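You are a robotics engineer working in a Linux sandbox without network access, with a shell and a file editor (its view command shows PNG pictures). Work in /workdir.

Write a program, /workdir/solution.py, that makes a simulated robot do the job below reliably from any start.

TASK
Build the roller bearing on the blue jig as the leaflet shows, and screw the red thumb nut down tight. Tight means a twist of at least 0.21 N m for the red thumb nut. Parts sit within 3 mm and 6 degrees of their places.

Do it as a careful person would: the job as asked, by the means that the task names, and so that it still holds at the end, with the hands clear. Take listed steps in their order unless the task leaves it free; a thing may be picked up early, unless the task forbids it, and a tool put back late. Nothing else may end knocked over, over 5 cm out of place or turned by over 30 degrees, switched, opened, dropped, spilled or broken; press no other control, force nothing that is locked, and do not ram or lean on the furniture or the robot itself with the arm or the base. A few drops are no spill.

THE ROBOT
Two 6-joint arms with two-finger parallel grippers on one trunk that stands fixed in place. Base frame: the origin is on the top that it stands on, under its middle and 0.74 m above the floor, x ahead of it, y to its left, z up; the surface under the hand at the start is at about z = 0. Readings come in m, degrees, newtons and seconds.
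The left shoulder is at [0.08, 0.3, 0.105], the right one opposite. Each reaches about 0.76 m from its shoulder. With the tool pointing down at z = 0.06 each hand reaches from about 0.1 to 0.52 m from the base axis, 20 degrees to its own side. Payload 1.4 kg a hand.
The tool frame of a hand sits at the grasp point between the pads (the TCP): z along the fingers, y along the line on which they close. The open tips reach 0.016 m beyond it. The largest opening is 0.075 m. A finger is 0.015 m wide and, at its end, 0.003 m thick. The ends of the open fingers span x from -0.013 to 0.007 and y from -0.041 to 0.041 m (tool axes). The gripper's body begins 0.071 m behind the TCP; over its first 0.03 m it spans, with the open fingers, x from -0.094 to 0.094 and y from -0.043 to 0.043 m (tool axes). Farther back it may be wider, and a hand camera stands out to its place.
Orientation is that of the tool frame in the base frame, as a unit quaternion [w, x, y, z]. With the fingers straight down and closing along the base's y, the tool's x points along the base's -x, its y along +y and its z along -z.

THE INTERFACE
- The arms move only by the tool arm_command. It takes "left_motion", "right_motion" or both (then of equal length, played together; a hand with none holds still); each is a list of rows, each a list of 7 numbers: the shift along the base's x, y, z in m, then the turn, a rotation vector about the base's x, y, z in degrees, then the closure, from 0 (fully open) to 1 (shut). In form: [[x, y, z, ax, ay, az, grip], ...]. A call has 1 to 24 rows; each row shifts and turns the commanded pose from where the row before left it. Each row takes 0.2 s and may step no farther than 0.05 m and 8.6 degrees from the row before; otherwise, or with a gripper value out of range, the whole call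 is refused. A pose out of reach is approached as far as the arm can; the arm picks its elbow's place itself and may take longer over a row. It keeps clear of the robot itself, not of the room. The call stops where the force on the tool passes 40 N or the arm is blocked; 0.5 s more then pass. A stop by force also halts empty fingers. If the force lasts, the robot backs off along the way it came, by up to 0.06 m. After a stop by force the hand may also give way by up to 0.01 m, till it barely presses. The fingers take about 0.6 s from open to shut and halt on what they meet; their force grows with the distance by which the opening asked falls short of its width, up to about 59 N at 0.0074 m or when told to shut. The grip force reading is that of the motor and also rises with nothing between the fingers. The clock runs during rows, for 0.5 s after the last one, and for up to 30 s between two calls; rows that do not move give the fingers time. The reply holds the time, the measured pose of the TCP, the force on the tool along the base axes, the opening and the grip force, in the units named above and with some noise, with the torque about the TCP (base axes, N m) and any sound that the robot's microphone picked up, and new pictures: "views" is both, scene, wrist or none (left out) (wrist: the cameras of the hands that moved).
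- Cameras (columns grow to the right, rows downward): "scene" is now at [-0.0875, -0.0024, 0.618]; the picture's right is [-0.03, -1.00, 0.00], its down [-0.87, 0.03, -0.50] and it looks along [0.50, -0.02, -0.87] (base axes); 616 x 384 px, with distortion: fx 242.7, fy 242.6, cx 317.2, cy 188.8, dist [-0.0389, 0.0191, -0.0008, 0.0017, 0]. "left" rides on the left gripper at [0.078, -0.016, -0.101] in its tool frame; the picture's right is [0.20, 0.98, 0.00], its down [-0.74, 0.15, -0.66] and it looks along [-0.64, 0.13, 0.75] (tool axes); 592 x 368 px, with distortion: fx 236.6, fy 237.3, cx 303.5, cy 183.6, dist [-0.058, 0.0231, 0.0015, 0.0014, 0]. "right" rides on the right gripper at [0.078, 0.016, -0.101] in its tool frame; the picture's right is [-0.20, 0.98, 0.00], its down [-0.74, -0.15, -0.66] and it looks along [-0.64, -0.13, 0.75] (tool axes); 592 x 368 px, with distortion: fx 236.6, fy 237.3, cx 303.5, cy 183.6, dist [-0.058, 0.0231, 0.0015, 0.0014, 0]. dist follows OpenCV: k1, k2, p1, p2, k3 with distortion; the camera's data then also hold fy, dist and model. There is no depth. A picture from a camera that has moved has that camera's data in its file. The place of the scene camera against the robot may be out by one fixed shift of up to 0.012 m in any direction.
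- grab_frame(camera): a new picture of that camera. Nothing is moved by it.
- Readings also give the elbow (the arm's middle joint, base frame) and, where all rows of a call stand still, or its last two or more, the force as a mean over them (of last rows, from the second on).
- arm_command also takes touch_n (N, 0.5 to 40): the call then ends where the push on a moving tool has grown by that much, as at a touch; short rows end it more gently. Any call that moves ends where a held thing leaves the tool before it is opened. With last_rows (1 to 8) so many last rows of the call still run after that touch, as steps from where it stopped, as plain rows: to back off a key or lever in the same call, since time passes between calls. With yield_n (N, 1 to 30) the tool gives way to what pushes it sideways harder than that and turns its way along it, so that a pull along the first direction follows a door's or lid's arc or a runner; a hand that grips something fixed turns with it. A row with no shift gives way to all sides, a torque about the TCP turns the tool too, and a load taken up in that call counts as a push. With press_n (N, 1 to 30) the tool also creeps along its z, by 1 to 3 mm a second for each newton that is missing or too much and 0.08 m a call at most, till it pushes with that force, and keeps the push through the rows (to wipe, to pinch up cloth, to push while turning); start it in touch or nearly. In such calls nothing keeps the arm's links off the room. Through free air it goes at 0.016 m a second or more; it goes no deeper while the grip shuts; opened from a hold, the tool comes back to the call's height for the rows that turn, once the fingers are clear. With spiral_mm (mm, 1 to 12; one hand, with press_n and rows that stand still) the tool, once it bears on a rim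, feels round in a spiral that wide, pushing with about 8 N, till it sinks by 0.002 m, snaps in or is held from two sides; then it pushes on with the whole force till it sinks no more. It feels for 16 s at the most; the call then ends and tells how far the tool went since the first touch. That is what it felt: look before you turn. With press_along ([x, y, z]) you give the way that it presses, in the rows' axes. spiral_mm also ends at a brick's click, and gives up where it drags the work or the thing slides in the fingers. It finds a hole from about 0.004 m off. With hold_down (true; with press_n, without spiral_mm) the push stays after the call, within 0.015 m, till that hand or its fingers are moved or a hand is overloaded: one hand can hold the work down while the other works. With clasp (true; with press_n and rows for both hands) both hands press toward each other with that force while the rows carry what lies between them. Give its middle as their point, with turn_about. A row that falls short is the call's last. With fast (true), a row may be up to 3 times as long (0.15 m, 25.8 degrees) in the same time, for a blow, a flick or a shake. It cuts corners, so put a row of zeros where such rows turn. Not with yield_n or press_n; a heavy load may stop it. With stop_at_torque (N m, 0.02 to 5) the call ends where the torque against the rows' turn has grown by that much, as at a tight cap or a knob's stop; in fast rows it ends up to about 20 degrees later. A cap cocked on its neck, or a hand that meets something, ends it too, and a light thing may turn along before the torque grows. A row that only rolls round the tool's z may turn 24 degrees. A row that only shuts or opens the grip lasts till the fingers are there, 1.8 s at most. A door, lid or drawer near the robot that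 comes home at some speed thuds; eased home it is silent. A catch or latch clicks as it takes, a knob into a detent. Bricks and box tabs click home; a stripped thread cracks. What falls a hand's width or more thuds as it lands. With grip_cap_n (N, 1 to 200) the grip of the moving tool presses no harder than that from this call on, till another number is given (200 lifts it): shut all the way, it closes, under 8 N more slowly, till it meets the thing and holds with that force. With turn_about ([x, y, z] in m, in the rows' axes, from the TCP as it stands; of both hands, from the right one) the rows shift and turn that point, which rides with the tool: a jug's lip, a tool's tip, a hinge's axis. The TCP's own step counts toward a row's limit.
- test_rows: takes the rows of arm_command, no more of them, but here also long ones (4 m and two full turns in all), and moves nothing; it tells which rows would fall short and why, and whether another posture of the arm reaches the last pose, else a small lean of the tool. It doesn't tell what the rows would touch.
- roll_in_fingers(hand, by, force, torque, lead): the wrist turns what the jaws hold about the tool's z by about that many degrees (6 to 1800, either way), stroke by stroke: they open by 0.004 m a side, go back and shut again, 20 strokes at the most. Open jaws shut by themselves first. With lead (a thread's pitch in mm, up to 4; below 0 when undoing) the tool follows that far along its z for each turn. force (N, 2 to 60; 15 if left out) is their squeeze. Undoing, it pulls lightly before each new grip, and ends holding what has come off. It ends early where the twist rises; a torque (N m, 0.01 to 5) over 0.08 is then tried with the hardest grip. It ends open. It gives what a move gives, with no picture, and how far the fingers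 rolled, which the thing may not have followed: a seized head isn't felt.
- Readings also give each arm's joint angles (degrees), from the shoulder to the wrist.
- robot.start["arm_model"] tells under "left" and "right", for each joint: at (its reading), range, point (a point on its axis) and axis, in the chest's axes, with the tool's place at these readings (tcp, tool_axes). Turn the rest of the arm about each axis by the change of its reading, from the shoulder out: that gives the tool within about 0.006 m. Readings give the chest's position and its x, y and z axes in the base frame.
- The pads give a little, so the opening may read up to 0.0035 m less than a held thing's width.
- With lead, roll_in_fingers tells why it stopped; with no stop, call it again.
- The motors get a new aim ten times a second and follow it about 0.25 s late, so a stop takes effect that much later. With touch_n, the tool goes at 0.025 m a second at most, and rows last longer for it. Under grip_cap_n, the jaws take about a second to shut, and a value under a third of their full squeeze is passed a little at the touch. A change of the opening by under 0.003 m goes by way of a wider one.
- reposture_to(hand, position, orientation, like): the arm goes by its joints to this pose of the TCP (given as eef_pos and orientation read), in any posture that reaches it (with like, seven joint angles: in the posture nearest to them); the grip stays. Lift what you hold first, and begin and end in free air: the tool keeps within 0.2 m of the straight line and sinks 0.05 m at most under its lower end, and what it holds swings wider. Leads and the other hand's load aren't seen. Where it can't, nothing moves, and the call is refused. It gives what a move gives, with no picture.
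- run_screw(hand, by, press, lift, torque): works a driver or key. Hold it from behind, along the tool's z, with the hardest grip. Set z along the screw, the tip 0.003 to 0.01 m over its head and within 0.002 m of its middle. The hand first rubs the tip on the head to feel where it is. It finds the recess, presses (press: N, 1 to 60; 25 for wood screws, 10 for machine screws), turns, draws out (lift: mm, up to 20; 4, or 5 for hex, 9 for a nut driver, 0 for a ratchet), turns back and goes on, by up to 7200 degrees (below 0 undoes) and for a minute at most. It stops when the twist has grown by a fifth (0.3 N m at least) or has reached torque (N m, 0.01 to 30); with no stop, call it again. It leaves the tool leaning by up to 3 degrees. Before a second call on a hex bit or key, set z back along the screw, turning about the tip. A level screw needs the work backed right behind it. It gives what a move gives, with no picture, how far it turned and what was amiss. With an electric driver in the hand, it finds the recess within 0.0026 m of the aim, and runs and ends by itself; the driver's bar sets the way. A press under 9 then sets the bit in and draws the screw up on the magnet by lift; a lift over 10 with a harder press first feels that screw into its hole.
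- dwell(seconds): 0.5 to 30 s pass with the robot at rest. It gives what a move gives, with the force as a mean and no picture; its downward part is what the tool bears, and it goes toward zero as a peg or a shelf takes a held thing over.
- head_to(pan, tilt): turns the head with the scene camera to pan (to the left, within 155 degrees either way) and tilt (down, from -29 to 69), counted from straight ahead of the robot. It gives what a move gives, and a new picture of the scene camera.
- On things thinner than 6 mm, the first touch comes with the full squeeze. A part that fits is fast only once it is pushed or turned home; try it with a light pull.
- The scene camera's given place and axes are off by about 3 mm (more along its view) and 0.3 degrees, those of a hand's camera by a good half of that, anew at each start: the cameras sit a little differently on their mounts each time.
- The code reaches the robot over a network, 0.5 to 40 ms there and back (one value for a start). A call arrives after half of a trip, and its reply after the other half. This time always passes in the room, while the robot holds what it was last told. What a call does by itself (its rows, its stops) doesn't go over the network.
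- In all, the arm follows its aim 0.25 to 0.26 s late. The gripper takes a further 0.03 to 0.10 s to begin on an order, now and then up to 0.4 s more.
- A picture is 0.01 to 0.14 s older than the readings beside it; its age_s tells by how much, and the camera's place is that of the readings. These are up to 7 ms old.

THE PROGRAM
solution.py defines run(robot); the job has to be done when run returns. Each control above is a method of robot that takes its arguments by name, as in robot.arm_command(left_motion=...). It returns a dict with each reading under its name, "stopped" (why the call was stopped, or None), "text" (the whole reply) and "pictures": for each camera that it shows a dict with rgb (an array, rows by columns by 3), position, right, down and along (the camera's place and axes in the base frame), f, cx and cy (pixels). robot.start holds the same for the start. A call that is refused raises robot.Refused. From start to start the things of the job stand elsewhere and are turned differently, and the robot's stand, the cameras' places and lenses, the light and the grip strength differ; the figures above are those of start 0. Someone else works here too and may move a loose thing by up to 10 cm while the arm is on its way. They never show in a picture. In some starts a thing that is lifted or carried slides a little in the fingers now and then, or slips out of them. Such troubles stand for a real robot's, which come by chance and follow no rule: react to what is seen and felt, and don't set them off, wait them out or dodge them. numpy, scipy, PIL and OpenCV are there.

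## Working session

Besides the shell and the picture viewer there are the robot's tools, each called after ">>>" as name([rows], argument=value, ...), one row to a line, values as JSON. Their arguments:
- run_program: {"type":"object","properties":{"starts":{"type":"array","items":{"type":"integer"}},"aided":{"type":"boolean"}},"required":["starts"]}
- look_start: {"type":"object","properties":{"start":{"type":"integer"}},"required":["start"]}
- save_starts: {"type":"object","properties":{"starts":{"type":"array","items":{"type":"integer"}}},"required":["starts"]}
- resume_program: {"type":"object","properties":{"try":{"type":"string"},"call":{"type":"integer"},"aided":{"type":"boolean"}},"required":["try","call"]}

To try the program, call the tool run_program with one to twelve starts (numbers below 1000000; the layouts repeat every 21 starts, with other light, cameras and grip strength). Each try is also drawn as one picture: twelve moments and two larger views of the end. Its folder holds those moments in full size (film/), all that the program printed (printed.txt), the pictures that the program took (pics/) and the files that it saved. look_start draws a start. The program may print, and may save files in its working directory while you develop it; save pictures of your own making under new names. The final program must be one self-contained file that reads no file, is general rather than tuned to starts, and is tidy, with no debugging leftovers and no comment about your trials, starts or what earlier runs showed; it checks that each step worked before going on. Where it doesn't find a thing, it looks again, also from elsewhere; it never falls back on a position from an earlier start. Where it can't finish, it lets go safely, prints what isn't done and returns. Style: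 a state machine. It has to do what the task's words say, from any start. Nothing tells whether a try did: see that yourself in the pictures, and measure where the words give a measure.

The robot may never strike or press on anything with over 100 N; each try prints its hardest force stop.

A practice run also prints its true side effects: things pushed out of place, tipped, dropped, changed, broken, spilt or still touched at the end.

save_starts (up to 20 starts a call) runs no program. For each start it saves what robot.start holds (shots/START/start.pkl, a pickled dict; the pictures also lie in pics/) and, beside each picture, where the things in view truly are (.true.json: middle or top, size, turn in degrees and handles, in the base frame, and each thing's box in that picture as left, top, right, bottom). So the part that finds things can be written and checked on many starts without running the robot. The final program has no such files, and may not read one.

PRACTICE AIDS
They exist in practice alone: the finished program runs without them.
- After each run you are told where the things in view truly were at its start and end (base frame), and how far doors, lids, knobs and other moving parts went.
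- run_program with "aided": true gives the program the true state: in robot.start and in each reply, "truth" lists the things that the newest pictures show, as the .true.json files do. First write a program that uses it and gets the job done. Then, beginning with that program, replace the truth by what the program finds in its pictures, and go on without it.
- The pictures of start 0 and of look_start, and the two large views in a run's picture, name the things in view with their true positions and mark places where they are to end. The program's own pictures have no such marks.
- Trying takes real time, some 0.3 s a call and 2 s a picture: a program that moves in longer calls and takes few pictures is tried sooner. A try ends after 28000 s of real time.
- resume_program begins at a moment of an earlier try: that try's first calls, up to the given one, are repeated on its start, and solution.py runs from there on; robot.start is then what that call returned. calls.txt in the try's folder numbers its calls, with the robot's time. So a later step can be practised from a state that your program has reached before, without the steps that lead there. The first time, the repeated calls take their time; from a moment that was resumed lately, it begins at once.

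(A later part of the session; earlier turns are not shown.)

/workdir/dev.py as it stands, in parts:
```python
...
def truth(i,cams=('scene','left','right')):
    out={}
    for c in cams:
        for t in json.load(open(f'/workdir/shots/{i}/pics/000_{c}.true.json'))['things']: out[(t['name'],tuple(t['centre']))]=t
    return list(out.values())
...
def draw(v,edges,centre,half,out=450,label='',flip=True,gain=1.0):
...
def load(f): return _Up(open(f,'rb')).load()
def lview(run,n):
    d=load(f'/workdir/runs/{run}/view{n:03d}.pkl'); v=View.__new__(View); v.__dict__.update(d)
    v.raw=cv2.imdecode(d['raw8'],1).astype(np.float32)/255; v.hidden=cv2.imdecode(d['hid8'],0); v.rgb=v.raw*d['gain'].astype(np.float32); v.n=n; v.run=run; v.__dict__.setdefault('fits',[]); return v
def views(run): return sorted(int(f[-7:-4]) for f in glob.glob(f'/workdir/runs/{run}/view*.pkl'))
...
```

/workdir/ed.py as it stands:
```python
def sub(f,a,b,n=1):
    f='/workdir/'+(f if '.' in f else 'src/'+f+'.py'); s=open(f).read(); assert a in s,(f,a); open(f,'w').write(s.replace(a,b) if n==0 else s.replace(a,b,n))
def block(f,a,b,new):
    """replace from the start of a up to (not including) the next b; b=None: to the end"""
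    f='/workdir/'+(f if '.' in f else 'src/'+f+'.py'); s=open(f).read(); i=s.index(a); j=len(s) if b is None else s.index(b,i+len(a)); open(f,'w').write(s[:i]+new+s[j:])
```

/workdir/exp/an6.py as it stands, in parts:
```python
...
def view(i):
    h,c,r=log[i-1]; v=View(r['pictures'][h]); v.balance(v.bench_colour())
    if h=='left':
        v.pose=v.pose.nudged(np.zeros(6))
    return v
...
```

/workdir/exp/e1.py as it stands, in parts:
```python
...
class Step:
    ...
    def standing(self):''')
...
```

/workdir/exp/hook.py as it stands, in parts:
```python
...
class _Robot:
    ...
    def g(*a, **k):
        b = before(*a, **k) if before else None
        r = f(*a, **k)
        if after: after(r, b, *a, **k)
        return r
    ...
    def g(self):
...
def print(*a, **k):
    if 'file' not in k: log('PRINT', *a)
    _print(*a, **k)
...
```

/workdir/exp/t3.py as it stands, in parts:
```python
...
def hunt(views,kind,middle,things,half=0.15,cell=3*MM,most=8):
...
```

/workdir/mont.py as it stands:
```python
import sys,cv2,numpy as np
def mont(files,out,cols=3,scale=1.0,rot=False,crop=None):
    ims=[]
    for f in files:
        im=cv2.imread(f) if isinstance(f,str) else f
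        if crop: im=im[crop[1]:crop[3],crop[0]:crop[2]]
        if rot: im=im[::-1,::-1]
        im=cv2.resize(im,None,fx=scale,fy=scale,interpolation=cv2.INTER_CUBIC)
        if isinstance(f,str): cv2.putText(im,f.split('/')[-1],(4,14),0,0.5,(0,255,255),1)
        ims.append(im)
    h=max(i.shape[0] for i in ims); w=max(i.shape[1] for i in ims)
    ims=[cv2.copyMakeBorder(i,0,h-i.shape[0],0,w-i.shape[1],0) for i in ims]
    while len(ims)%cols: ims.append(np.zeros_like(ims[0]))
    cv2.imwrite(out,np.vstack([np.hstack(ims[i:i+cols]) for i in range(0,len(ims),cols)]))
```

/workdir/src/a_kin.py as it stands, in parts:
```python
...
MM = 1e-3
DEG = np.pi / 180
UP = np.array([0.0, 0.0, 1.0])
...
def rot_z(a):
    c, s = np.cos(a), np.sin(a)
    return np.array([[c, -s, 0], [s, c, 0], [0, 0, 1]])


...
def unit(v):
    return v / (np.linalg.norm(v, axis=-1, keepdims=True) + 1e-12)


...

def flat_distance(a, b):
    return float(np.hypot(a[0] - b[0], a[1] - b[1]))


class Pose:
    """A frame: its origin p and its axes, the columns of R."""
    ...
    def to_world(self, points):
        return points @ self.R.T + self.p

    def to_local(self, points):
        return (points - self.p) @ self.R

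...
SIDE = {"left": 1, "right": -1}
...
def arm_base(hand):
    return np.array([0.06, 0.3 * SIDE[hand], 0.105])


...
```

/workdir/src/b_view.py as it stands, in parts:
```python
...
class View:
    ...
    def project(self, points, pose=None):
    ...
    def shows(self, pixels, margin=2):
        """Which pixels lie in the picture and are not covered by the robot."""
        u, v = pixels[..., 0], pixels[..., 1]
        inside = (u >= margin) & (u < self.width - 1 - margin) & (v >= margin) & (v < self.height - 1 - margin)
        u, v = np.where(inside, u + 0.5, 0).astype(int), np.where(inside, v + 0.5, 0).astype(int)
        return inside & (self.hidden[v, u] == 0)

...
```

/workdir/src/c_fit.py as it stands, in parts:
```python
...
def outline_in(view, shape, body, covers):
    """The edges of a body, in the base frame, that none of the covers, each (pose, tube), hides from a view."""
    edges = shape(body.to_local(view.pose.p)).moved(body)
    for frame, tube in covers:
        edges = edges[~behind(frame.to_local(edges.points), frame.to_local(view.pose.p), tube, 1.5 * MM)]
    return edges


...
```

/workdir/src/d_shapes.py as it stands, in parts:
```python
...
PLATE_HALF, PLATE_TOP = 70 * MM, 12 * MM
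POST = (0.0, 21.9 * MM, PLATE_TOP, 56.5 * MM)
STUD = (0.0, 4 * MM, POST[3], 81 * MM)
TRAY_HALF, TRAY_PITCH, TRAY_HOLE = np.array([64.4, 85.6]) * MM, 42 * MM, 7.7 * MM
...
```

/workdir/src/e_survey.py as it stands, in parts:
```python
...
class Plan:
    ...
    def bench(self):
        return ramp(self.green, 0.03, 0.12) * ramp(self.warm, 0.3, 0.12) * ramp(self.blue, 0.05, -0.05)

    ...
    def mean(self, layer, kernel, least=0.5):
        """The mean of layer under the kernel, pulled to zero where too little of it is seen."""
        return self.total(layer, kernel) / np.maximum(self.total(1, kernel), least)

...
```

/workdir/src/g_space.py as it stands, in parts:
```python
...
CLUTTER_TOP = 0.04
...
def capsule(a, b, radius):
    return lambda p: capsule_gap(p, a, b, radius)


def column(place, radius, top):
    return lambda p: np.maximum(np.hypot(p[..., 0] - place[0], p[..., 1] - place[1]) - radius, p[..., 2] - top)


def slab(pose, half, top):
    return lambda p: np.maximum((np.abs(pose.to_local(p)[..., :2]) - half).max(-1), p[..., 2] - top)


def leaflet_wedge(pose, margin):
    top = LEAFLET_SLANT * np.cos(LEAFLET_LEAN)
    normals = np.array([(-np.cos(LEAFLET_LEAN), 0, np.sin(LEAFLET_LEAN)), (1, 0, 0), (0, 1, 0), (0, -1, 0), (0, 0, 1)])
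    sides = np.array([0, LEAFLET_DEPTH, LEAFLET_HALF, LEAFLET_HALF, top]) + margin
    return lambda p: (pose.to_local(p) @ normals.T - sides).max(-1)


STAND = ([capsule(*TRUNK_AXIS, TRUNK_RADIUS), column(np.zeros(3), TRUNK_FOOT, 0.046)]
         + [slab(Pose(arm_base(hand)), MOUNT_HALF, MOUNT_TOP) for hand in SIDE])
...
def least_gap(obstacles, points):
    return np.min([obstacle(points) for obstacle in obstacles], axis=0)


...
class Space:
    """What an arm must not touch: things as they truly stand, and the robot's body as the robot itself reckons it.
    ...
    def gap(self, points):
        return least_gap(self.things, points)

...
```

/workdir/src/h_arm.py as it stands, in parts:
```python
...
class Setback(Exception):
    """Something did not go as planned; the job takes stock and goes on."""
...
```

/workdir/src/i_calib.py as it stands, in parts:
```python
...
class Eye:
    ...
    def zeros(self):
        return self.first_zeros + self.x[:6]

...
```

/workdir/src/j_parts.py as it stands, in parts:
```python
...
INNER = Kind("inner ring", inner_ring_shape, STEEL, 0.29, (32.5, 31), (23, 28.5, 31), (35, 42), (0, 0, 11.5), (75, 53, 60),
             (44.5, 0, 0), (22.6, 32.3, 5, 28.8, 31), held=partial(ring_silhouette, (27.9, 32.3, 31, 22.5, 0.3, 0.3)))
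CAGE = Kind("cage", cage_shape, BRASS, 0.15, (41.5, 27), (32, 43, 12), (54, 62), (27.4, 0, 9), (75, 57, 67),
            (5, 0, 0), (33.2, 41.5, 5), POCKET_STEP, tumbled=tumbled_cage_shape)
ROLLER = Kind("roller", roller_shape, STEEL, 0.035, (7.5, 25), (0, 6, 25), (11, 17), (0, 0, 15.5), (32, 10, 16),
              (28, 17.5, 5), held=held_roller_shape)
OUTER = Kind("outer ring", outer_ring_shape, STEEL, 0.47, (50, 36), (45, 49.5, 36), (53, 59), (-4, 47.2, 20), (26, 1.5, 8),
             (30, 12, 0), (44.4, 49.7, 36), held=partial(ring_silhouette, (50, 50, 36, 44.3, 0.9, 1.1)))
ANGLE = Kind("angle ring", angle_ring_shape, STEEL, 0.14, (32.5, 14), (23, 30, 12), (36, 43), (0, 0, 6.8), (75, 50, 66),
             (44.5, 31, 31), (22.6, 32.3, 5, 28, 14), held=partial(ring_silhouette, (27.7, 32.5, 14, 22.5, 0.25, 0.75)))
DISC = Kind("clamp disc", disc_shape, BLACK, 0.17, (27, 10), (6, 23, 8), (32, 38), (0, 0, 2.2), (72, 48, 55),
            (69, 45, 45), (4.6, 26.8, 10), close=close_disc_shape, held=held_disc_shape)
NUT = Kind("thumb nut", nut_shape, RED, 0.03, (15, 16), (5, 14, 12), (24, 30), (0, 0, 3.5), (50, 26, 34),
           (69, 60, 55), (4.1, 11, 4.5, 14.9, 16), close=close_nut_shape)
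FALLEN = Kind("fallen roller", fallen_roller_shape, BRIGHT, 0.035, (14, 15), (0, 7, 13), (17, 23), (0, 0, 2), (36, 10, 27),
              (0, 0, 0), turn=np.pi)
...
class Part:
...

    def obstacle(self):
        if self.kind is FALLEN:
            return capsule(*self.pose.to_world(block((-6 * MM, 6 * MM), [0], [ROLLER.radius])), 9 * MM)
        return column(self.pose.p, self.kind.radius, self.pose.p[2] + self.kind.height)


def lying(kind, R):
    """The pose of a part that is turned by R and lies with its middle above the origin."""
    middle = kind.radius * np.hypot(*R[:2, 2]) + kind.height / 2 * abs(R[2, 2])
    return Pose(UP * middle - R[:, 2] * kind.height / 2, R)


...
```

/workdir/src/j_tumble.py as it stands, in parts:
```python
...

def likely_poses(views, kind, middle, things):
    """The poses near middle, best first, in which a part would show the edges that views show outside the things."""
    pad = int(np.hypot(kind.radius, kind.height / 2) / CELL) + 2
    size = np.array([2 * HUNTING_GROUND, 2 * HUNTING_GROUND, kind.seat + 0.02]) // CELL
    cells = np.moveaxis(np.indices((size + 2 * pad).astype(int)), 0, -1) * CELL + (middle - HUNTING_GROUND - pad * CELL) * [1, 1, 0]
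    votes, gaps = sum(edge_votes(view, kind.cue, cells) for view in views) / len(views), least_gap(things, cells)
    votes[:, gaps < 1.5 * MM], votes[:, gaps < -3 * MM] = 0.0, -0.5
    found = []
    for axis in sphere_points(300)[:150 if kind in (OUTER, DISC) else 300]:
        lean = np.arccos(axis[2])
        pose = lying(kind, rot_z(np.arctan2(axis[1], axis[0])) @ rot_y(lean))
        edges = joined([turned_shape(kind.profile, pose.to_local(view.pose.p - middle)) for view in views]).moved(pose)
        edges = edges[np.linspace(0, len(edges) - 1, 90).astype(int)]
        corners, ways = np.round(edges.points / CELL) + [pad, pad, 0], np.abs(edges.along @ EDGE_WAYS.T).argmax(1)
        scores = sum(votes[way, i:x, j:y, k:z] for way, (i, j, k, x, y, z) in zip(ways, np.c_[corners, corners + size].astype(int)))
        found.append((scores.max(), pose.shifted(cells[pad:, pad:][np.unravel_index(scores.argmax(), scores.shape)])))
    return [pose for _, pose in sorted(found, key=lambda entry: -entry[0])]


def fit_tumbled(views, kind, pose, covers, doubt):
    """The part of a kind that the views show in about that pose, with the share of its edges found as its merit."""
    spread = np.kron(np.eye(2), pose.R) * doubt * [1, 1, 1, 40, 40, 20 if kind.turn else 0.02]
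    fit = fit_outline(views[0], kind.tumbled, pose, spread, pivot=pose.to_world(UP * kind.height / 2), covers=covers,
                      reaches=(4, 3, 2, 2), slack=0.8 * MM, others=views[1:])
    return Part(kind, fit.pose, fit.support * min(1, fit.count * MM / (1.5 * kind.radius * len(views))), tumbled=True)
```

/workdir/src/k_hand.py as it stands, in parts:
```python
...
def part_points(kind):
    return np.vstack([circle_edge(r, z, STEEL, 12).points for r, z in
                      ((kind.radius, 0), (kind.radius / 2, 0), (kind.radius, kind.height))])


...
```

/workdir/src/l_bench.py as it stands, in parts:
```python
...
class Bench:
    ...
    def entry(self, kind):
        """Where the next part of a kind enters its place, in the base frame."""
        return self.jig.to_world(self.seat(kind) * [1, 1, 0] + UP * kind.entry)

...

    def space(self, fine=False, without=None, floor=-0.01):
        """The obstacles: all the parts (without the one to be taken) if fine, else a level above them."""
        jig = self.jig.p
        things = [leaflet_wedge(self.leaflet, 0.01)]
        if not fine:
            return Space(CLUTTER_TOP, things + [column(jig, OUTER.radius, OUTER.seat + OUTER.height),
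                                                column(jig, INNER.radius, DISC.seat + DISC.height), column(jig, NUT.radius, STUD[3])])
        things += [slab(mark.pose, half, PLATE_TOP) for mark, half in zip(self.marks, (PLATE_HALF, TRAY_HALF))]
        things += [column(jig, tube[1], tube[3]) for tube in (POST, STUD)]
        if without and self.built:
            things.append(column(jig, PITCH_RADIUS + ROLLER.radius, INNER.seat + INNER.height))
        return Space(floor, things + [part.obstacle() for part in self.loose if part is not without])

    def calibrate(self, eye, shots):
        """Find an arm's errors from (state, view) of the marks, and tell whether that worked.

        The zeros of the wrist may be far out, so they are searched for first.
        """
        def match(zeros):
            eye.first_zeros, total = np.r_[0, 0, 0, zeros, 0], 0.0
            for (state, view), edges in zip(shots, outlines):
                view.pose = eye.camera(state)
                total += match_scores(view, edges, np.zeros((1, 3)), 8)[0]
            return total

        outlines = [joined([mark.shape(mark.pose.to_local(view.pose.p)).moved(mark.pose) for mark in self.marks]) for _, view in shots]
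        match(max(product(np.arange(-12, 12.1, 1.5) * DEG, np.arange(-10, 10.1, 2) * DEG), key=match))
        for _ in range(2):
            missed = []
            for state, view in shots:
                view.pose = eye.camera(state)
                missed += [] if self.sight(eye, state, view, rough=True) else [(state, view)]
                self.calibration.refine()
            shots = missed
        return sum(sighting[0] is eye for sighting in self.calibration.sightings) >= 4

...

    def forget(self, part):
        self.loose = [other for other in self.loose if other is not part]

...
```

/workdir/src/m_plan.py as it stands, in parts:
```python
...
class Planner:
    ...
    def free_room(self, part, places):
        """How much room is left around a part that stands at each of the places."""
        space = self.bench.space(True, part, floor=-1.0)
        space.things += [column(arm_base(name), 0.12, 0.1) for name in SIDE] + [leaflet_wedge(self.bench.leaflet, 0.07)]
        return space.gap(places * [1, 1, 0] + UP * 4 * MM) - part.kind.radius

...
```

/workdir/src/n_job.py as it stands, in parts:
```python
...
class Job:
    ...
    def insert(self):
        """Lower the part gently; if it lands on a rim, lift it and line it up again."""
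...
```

```bash
cd /workdir && cat > exp/e62.py <<'E'
from ed import *
sub('a_kin','def flat_distance','''def sphere_points(count):
    """Directions spread evenly, from straight up to straight down."""
    z, turn = np.linspace(1, -1, count), 2.4 * np.arange(count)
    return np.c_[np.sqrt(1 - z * z) * np.cos(turn), np.sqrt(1 - z * z) * np.sin(turn), z]


def flat_distance''')
block('l_bench','    def space(','    def calibrate','''    def solids(self, without=None):
        return ([leaflet_wedge(self.leaflet, 0.01)] + [column(self.jig.p, tube[1], tube[3]) for tube in (POST, STUD)]
                + [slab(mark.pose, half, PLATE_TOP) for mark, half in zip(self.marks, (PLATE_HALF, TRAY_HALF))]
                + [part.obstacle(pose) for part, pose in self.standing() if part is not without])

    def space(self, fine=False, without=None):
        """The obstacles: all the parts (without the one to be taken) if fine, else a level above them."""
        if fine:
            return Space(-1 * MM if without and without.tumbled else -0.01, self.solids(without))
        jig, things = self.jig.p, [leaflet_wedge(self.leaflet, 0.01)] + [part.obstacle(part.pose) for part in self.loose if part.tumbled]
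        return Space(CLUTTER_TOP, things + [column(jig, OUTER.radius, OUTER.seat + OUTER.height),
                                            column(jig, INNER.radius, DISC.seat + DISC.height), column(jig, NUT.radius, STUD[3])])

''')
block('j_parts','    def obstacle(self):','def lying','''    def obstacle(self, pose):
        kind = self.kind
        if kind is FALLEN:
            return capsule(*pose.to_world(block((-6 * MM, 6 * MM), [0], [ROLLER.radius])), 9 * MM)
        return drum(pose, kind.radius, kind.height) if self.tumbled else column(pose.p, kind.radius, pose.p[2] + kind.height)


''')
sub('g_space','def slab(','''def drum(pose, radius, height):
    upper_half, middle = column(np.zeros(3), radius, height / 2), pose @ Pose(UP * height / 2)
    return lambda p: upper_half(np.abs(middle.to_local(p)))


def slab(''')
sub('m_plan','''        space = self.bench.space(True, part, floor=-1.0)
        space.things += [column(arm_base(name), 0.12, 0.1) for name in SIDE] + [leaflet_wedge(self.bench.leaflet, 0.07)]
        return space.gap(''','''        shunned = [column(arm_base(name), 0.12, 0.1) for name in SIDE] + [leaflet_wedge(self.bench.leaflet, 0.07)]
        return least_gap(self.bench.solids(part) + STAND + shunned, ''')
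sub('l_bench','    def forget(','''    def hunt(self, views, middle):
        """Look in several views for the next part, which may have tumbled to somewhere near middle."""
        kind = self.next_kind
        self.loose = [part for part in self.loose if part.kind is not kind]
        covers = self.covers() + [(self.jig, POST), (self.jig, STUD)]
        found = [fit_tumbled(views, kind, pose @ Pose(R=rot_z(turn)), covers, 5 * MM)
                 for pose in likely_poses(views, kind, middle, self.solids())[:10] for turn in np.arange(0, kind.turn or 0.1, 0.13)]
        return max(found, key=lambda part: part.merit)

    def forget(''')
sub('j_tumble','''    spread = np.kron''','''    covers = [cover for cover in covers if flat_distance(cover[0].p, pose.p) < cover[1][1] + kind.radius + 0.04]
    spread = np.kron''')
E
python3 -c "exec(open('exp/e62.py').read())"
cat > exp/t5.py <<'E'
import sys,re; sys.path.insert(0,'/workdir')
from dev import *
NAME={'inner ring': 'ribbed inner ring', 'cage': 'brass cage', 'outer ring': 'wide outer ring', 'angle ring': 'thin angle ring', 'clamp disc': 'clamp disc', 'thumb nut': 'red thumb nut'}
def events(runs):
    for run in runs:
        L=open(f'/workdir/runs/{run}/trace.txt').read()
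        for m in re.finditer(r'\[ *(\d+) +[\d.]+\] PRINT Setback.*(slipped out|left the tool)',L):
            n=int(m[1]); got=[]
            j=min((int(re.findall(r"job(\d+)",f)[0]) for f in glob.glob(f"/workdir/runs/{run}/job*.pkl")),key=lambda j:abs(j-n))
            job=load(f'/workdir/runs/{run}/job{j:03d}.pkl')[0]; kind=job.bench.next_kind
            if kind is ROLLER: continue
            for p in job.bench.loose+job.bench.built: p.__dict__.setdefault('tumbled',False)
            for i in [i for i in views(run) if i>n][:12]:
                v=lview(run,i)
                if v.kind is not None or v.phase=='grasp': break
                T=(v.truth['things'] if isinstance(v.truth,dict) else v.truth) or []
                t=[t for t in T if t['name']==NAME[kind.name]]
                got.append((v,t[0] if t else None))
            yield run,kind,job,got
if __name__=='__main__':
    import os
    ims=[]
    for run,kind,job,got in events(sys.argv[1:]):
        if os.environ.get('K') and kind.name[:3] not in os.environ['K']: continue
        b=job.bench
        ts=[t for v,t in got if t] or [dict(centre=b.jig.p+UP*0.07,tilt=-1)]
        got=[(v,t or ts[-1]) for v,t in got if v.phase=='search']
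        got=[(v,t) for v,t in got if v.shows(v.project(np.array(t['centre'])[None]),10).all()]
        for k in range(0,len(got)-2,2):
            V=[g[0] for g in got[k:k+3]]; t=got[k+2][1]
            t0=time.time(); c=np.array(t['centre']); jig=b.jig.p
            f=b.hunt(V,(c+jig)/2*[1,1,0]); mid=lambda p:p.to_world(UP*kind.height/2)
            print(run,kind.name,[v.n for v in V],'true tilt',[g[1]['tilt'] for g in got[k:k+3]],'| fit %.2f err'%f.merit,((mid(f.pose)-c)*1e3).round(),'tilt %.0f'%(f.pose.tilt/DEG),'%.1fs'%(time.time()-t0),flush=True)
            ims+=[draw(v,[outline_in(v,kind.tumbled,f.pose,[])],c,0.075,250,f'{run[9:]} {v.n} {f.merit:.2f}') for v in V[1:]]
    mont(ims,'v/a.png',6)
E
python3 exp/t5.py $(ls runs | grep ^041) 040_start148 | cut -c1-200
```

```text
041_start1 clamp disc [180, 181, 182] true tilt [-1, -1, -1] | fit 0.73 err [-83.  11. -36.] tilt 68 5.0s
041_start1 clamp disc [182, 183, 184] true tilt [-1, -1, -1] | fit 0.59 err [-83.  15. -35.] tilt 67 5.3s
041_start10 inner ring [32, 33, 34] true tilt [98, 98, 98] | fit 0.52 err [-2.  9. 12.] tilt 107 6.2s
041_start10 inner ring [34, 35, 36] true tilt [98, 98, 98] | fit 0.72 err [-1.  1.  0.] tilt 99 5.9s
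041_start11 inner ring [38, 39, 40] true tilt [164, 164, 164] | fit 0.66 err [ 1.  1. -1.] tilt 164 6.3s
041_start11 inner ring [40, 42, 43] true tilt [164, 164, 164] | fit 0.64 err [ 1.  1. -1.] tilt 164 6.2s
041_start12 outer ring [55, 56, 57] true tilt [24, 24, 24] | fit 0.79 err [4. 1. 0.] tilt 23 5.7s
041_start12 outer ring [57, 59, 60] true tilt [24, 24, 24] | fit 0.77 err [ 3.  0. -0.] tilt 26 5.6s
041_start13 cage [59, 60, 61] true tilt [0, 0, 0] | fit 0.53 err [2. 1. 0.] tilt 1 8.5s
041_start2 outer ring [68, 70, 72] true tilt [1, 1, 1] | fit 0.74 err [ 2. 10. -0.] tilt 2 5.4s
041_start3 cage [47, 48, 49] true tilt [180, 180, 180] | fit 0.83 err [1. 1. 0.] tilt 180 8.8s
041_start3 cage [49, 51, 52] true tilt [180, 180, 180] | fit 0.76 err [1. 1. 0.] tilt 180 8.9s
041_start5 inner ring [32, 33, 34] true tilt [0, 0, 0] | fit 0.75 err [ 1.  1. -0.] tilt 0 6.4s
041_start5 inner ring [34, 35, 36] true tilt [0, 0, 0] | fit 0.74 err [ 0.  1. -0.] tilt 0 6.4s
041_start5 inner ring [36, 37, 38] true tilt [0, 0, 0] | fit 0.74 err [ 0.  1. -0.] tilt 0 6.4s
041_start6 outer ring [74, 75, 76] true tilt [19, 19, 19] | fit 0.70 err [-0.  1.  1.] tilt 20 5.6s
041_start6 outer ring [76, 77, 78] true tilt [19, 19, 19] | fit 0.80 err [ 1.  0. -1.] tilt 19 5.7s
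041_start7 cage [46, 48, 50] true tilt [91, 91, 12] | fit 0.27 err [ -81. -172.   14.] tilt 37 9.3s
041_start9 inner ring [33, 36, 38] true tilt [98, 98, 98] | fit 0.78 err [2. 3. 1.] tilt 98 6.8s
040_start148 cage [51, 52, 53] true tilt [0, 0, 0] | fit 0.30 err [-117. -143.   10.] tilt 129 9.5s
040_start148 cage [53, 54, 55] true tilt [0, 0, 0] | fit 0.80 err [3. 0. 2.] tilt 0 9.6s
040_start148 cage [55, 56, 57] true tilt [0, 0, 0] | fit 0.75 err [3. 0. 4.] tilt 4 10.1s
```

```bash
cd /workdir && sed -i "s/if v.kind is not None or v.phase=='grasp': break/if v.kind is not None or v.phase=='grasp' or len(v.built)>len(job.bench.built): break/" exp/t5.py && ls runs/041_start1/job1[56]*; K=cla,cag,thu python3 exp/t5.py 041_start1 040_start148 041_start13 041_start7 | cut -c1-200
```

```text
040_start148 cage [51, 52, 53] true tilt [0, 0, 0] | fit 0.30 err [-117. -143.   10.] tilt 129 9.8s
040_start148 cage [53, 54, 55] true tilt [0, 0, 0] | fit 0.80 err [3. 0. 2.] tilt 0 8.9s
040_start148 cage [55, 56, 57] true tilt [0, 0, 0] | fit 0.75 err [3. 0. 4.] tilt 4 9.0s
041_start13 cage [59, 60, 61] true tilt [0, 0, 0] | fit 0.53 err [2. 1. 0.] tilt 1 8.6s
041_start7 cage [46, 48, 50] true tilt [91, 91, 12] | fit 0.27 err [ -81. -172.   14.] tilt 37 9.9sls: cannot access 'runs/041_start1/job1[56]*': No such file or directory
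```

View /workdir/v/a.png

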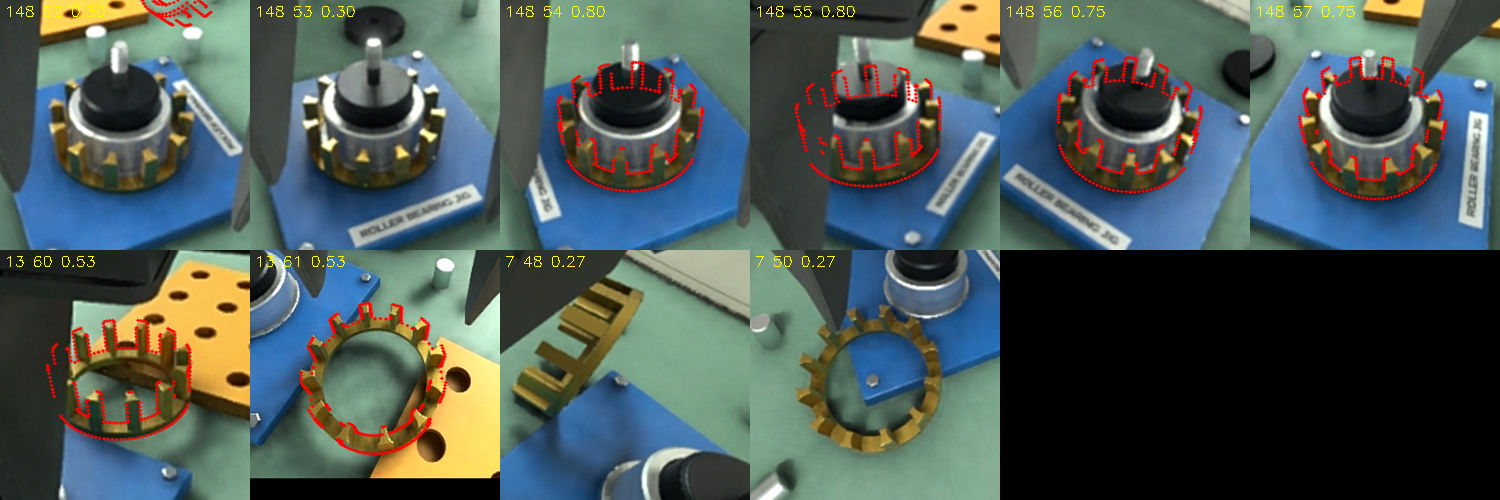

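```bash
cd /workdir && cat > exp/t6.py <<'E'
exec(open('/workdir/exp/t5.py').read().split("if __name__")[0])
import os
ims=[]
for run,kind0,job,got in events(sys.argv[1:]):
    b=job.bench; V=[v for v,t in got if v.phase=='search'][:3]
    if len(V)<3: continue
    b.loose.append(b.hunt(V,b.jig.p*[1,1,0]))
    for kind in (INNER,CAGE,ANGLE,DISC,NUT):
        covers=b.covers()+[(b.jig,POST),(b.jig,STUD)]
        F=[fit_tumbled(V,kind,pose@Pose(R=rot_z(turn)),covers,5*MM) for pose in likely_poses(V,kind,b.jig.p,b.solids())[:10] for turn in np.arange(0,kind.turn or 0.1,0.13)]
        f=max(F,key=lambda p:p.merit); c=f.pose.to_world(UP*kind.height/2)
        print(run,kind.name,'%.2f'%f.merit,((c-b.jig.p)*1e3).round(),flush=True)
        ims+=[draw(v,[outline_in(v,kind.tumbled,f.pose,covers)],c,0.06,160,f'{run[9:]} {kind.name[:3]} {f.merit:.2f}') for v in V[1:]]
mont(ims,os.environ.get('O','v/a.png'),10)
E
(O=v/a.png python3 exp/t6.py 041_start11 041_start12 041_start2 041_start3 & O=v/b.png python3 exp/t6.py 041_start5 041_start6 041_start9 041_start10; wait) | sort -k2,2 -k1,1
```

```text
041_start10 angle ring 0.63 [-80.  -2.  39.]
041_start11 angle ring 0.62 [90. 41. 31.]
041_start12 angle ring 0.50 [ -28. -107.   22.]
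041_start2 angle ring 0.51 [145. 136.  39.]
041_start3 angle ring 0.49 [ -28. -106.   25.]
041_start5 angle ring 0.56 [-34.  43.  36.]
041_start6 angle ring 0.58 [-72.  17.  39.]
041_start9 angle ring 0.84 [-100.   12.   68.]
041_start10 cage 0.33 [ -96. -139.   63.]
041_start11 cage 0.21 [-101.    7.   48.]
041_start12 cage 0.27 [ -18. -101.   41.]
041_start2 cage 0.31 [108. -14.  58.]
041_start3 cage 0.82 [-14. 125.  13.]
041_start5 cage 0.38 [ -90. -144.   52.]
041_start6 cage 0.34 [ -49. -113.   45.]
041_start9 cage 0.38 [ -65. -115.   49.]
041_start10 clamp disc 0.55 [-125.   10.    5.]
041_start11 clamp disc 0.64 [87. 43. 42.]
041_start12 clamp disc 0.58 [ -36. -116.   18.]
041_start2 clamp disc 0.53 [120. -20.  54.]
041_start3 clamp disc 0.54 [ -20. -116.   19.]
041_start5 clamp disc 0.49 [-34.  41.  40.]
041_start6 clamp disc 0.51 [-79.  16.  37.]
041_start9 clamp disc 0.71 [ -63. -117.   27.]
041_start10 inner ring 0.75 [-4. 96. 32.]
041_start11 inner ring 0.66 [88. 41. 22.]
041_start12 inner ring 0.45 [-18. -65.  39.]
041_start2 inner ring 0.49 [137. 131.  34.]
041_start3 inner ring 0.44 [-16. 124.  25.]
041_start5 inner ring 0.76 [-34.  43.  28.]
041_start6 inner ring 0.52 [-26. -27.  51.]
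041_start9 inner ring 0.53 [-54.   8.  62.]
041_start10 thumb nut 0.63 [-132. -152.   28.]
041_start11 thumb nut 0.44 [   3. -135.   42.]
041_start12 thumb nut 0.49 [ -50. -110.   27.]
041_start2 thumb nut 0.58 [ 85. 110.  40.]
041_start3 thumb nut 0.60 [ -26. -121.   14.]
041_start5 thumb nut 0.93 [103. -77.  16.]
041_start6 thumb nut 0.61 [  -3. -115.   25.]
041_start9 thumb nut 0.71 [ -87. -138.   31.]
```

View /workdir/v/a.png

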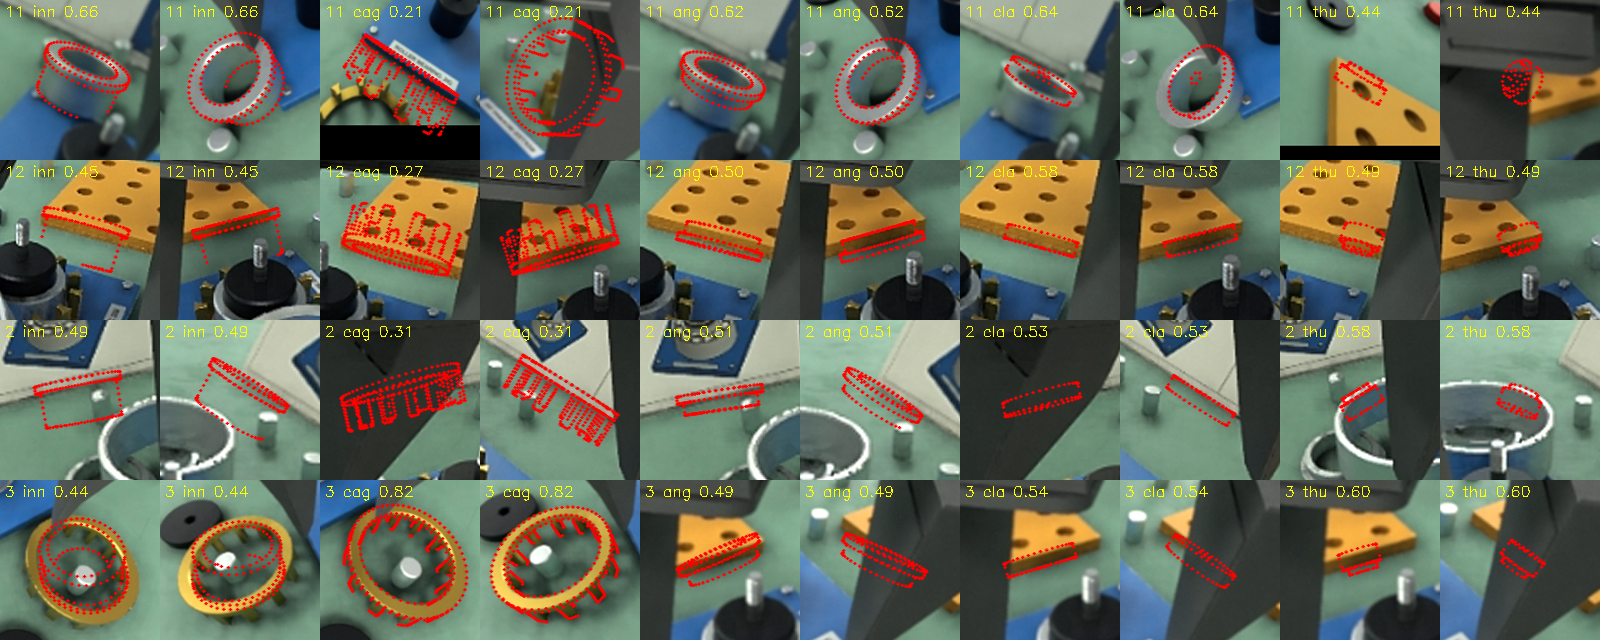

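```bash
cd /workdir && cat > exp/e63.py <<'E'
from ed import *
block('j_tumble','    return [pose for _, pose in sorted','def fit_tumbled','''    return [pose for _, pose in sorted(found, key=lambda entry: -entry[0]) if credible(views, kind, pose, things)]


''')
sub('j_tumble','def likely_poses','''def credible(views, kind, pose, things):
    """Whether a part in this pose rests on something and shows two views a face; seen edgewise, it fits any straight edge."""
    rims = pose.to_world(part_points(kind))
    facing = [abs(unit(pose.to_local(view.pose.p))[2]) > 0.3 and view.shows(view.project(rims)).mean() > 0.6 for view in views]
    return sum(facing) > 1 and min(rims[:, 2].min(), least_gap(things, rims).min()) < 5 * MM


def likely_poses''')
E
python3 -c "exec(open('exp/e63.py').read())"; sed -i 's/b.loose.append(b.hunt(V,b.jig.p\*\[1,1,0\]))/h=b.hunt(V,b.jig.p); b.loose.append(h)/; s/f=max(F,key=lambda p:p.merit);/f=max(F,key=lambda p:p.merit,default=Part(kind,Pose(b.jig.p),0));/' exp/t6.py; sed -i 's/return max(found, key=lambda part: part.merit)/return max(found, key=lambda part: part.merit, default=Part(kind, Pose(), 0))/' src/l_bench.py
(O=v/a.png python3 exp/t6.py 041_start11 041_start12 041_start2 041_start3 & O=v/b.png python3 exp/t6.py 041_start5 041_start6 041_start9 041_start10; wait) | sort -k2,2 -k1,1; python3 -c "
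import cv2,numpy as np
cv2.imwrite('v/a.png',np.vstack([cv2.imread('v/a.png'),cv2.imread('v/b.png')]))"
```

```text
041_start10 angle ring 0.50 [-14.  99.  36.]
041_start11 angle ring 0.41 [88. 40. 47.]
041_start12 angle ring 0.25 [  1. 115.  67.]
041_start2 angle ring 0.50 [-4.  2. 52.]
041_start3 angle ring 0.41 [-19. 124.  37.]
041_start5 angle ring 0.51 [-44.  46.  43.]
041_start6 angle ring 0.49 [-40.  -4.  77.]
041_start9 angle ring 0.30 [ -52. -145.   25.]
041_start10 cage 0.19 [-37.  23.  44.]
041_start11 cage 0.16 [-49.  15.  51.]
041_start12 cage 0.22 [-18.  27.  57.]
041_start2 cage 0.31 [-10.  15.  40.]
041_start3 cage 0.50 [-17. 125.  18.]
041_start5 cage 0.20 [  2. 137.  30.]
041_start6 cage 0.30 [-26. -14.  58.]
041_start9 cage 0.30 [ -64. -143.   57.]
041_start10 clamp disc 0.55 [-125.   10.    5.]
041_start11 clamp disc 0.33 [88. 46. 50.]
041_start12 clamp disc 0.48 [ 105. -110.    5.]
041_start2 clamp disc 0.37 [-4.  1. 47.]
041_start3 clamp disc 0.41 [-22.  13.  50.]
041_start5 clamp disc 0.39 [  1. 136.  36.]
041_start6 clamp disc 0.33 [-46.  -8.  74.]
041_start9 clamp disc 0.39 [-81.  -4.  33.]
041_start10 inner ring 0.24 [ -64. -143.   36.]
041_start11 inner ring 0.43 [76. 43. 33.]
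041_start12 inner ring 0.32 [-52.  45.  45.]
041_start2 inner ring 0.27 [134. 134.  49.]
041_start3 inner ring 0.28 [-43. 118.  55.]
041_start5 inner ring 0.48 [-48.  43.  37.]
041_start6 inner ring 0.49 [-65.  17.  51.]
041_start9 inner ring 0.32 [ -81. -134.   51.]
041_start10 thumb nut 0.48 [ -78. -135.   19.]
041_start11 thumb nut 0.36 [-27.  32.  47.]
041_start12 thumb nut 0.34 [103. -90.  15.]
041_start2 thumb nut 0.35 [  15. -143.   25.]
041_start3 thumb nut 0.50 [-15. 119.  44.]
041_start5 thumb nut 0.93 [103. -77.  16.]
041_start6 thumb nut 0.41 [-74.  15.  23.]
041_start9 thumb nut 0.46 [ -46. -115.   20.]
```

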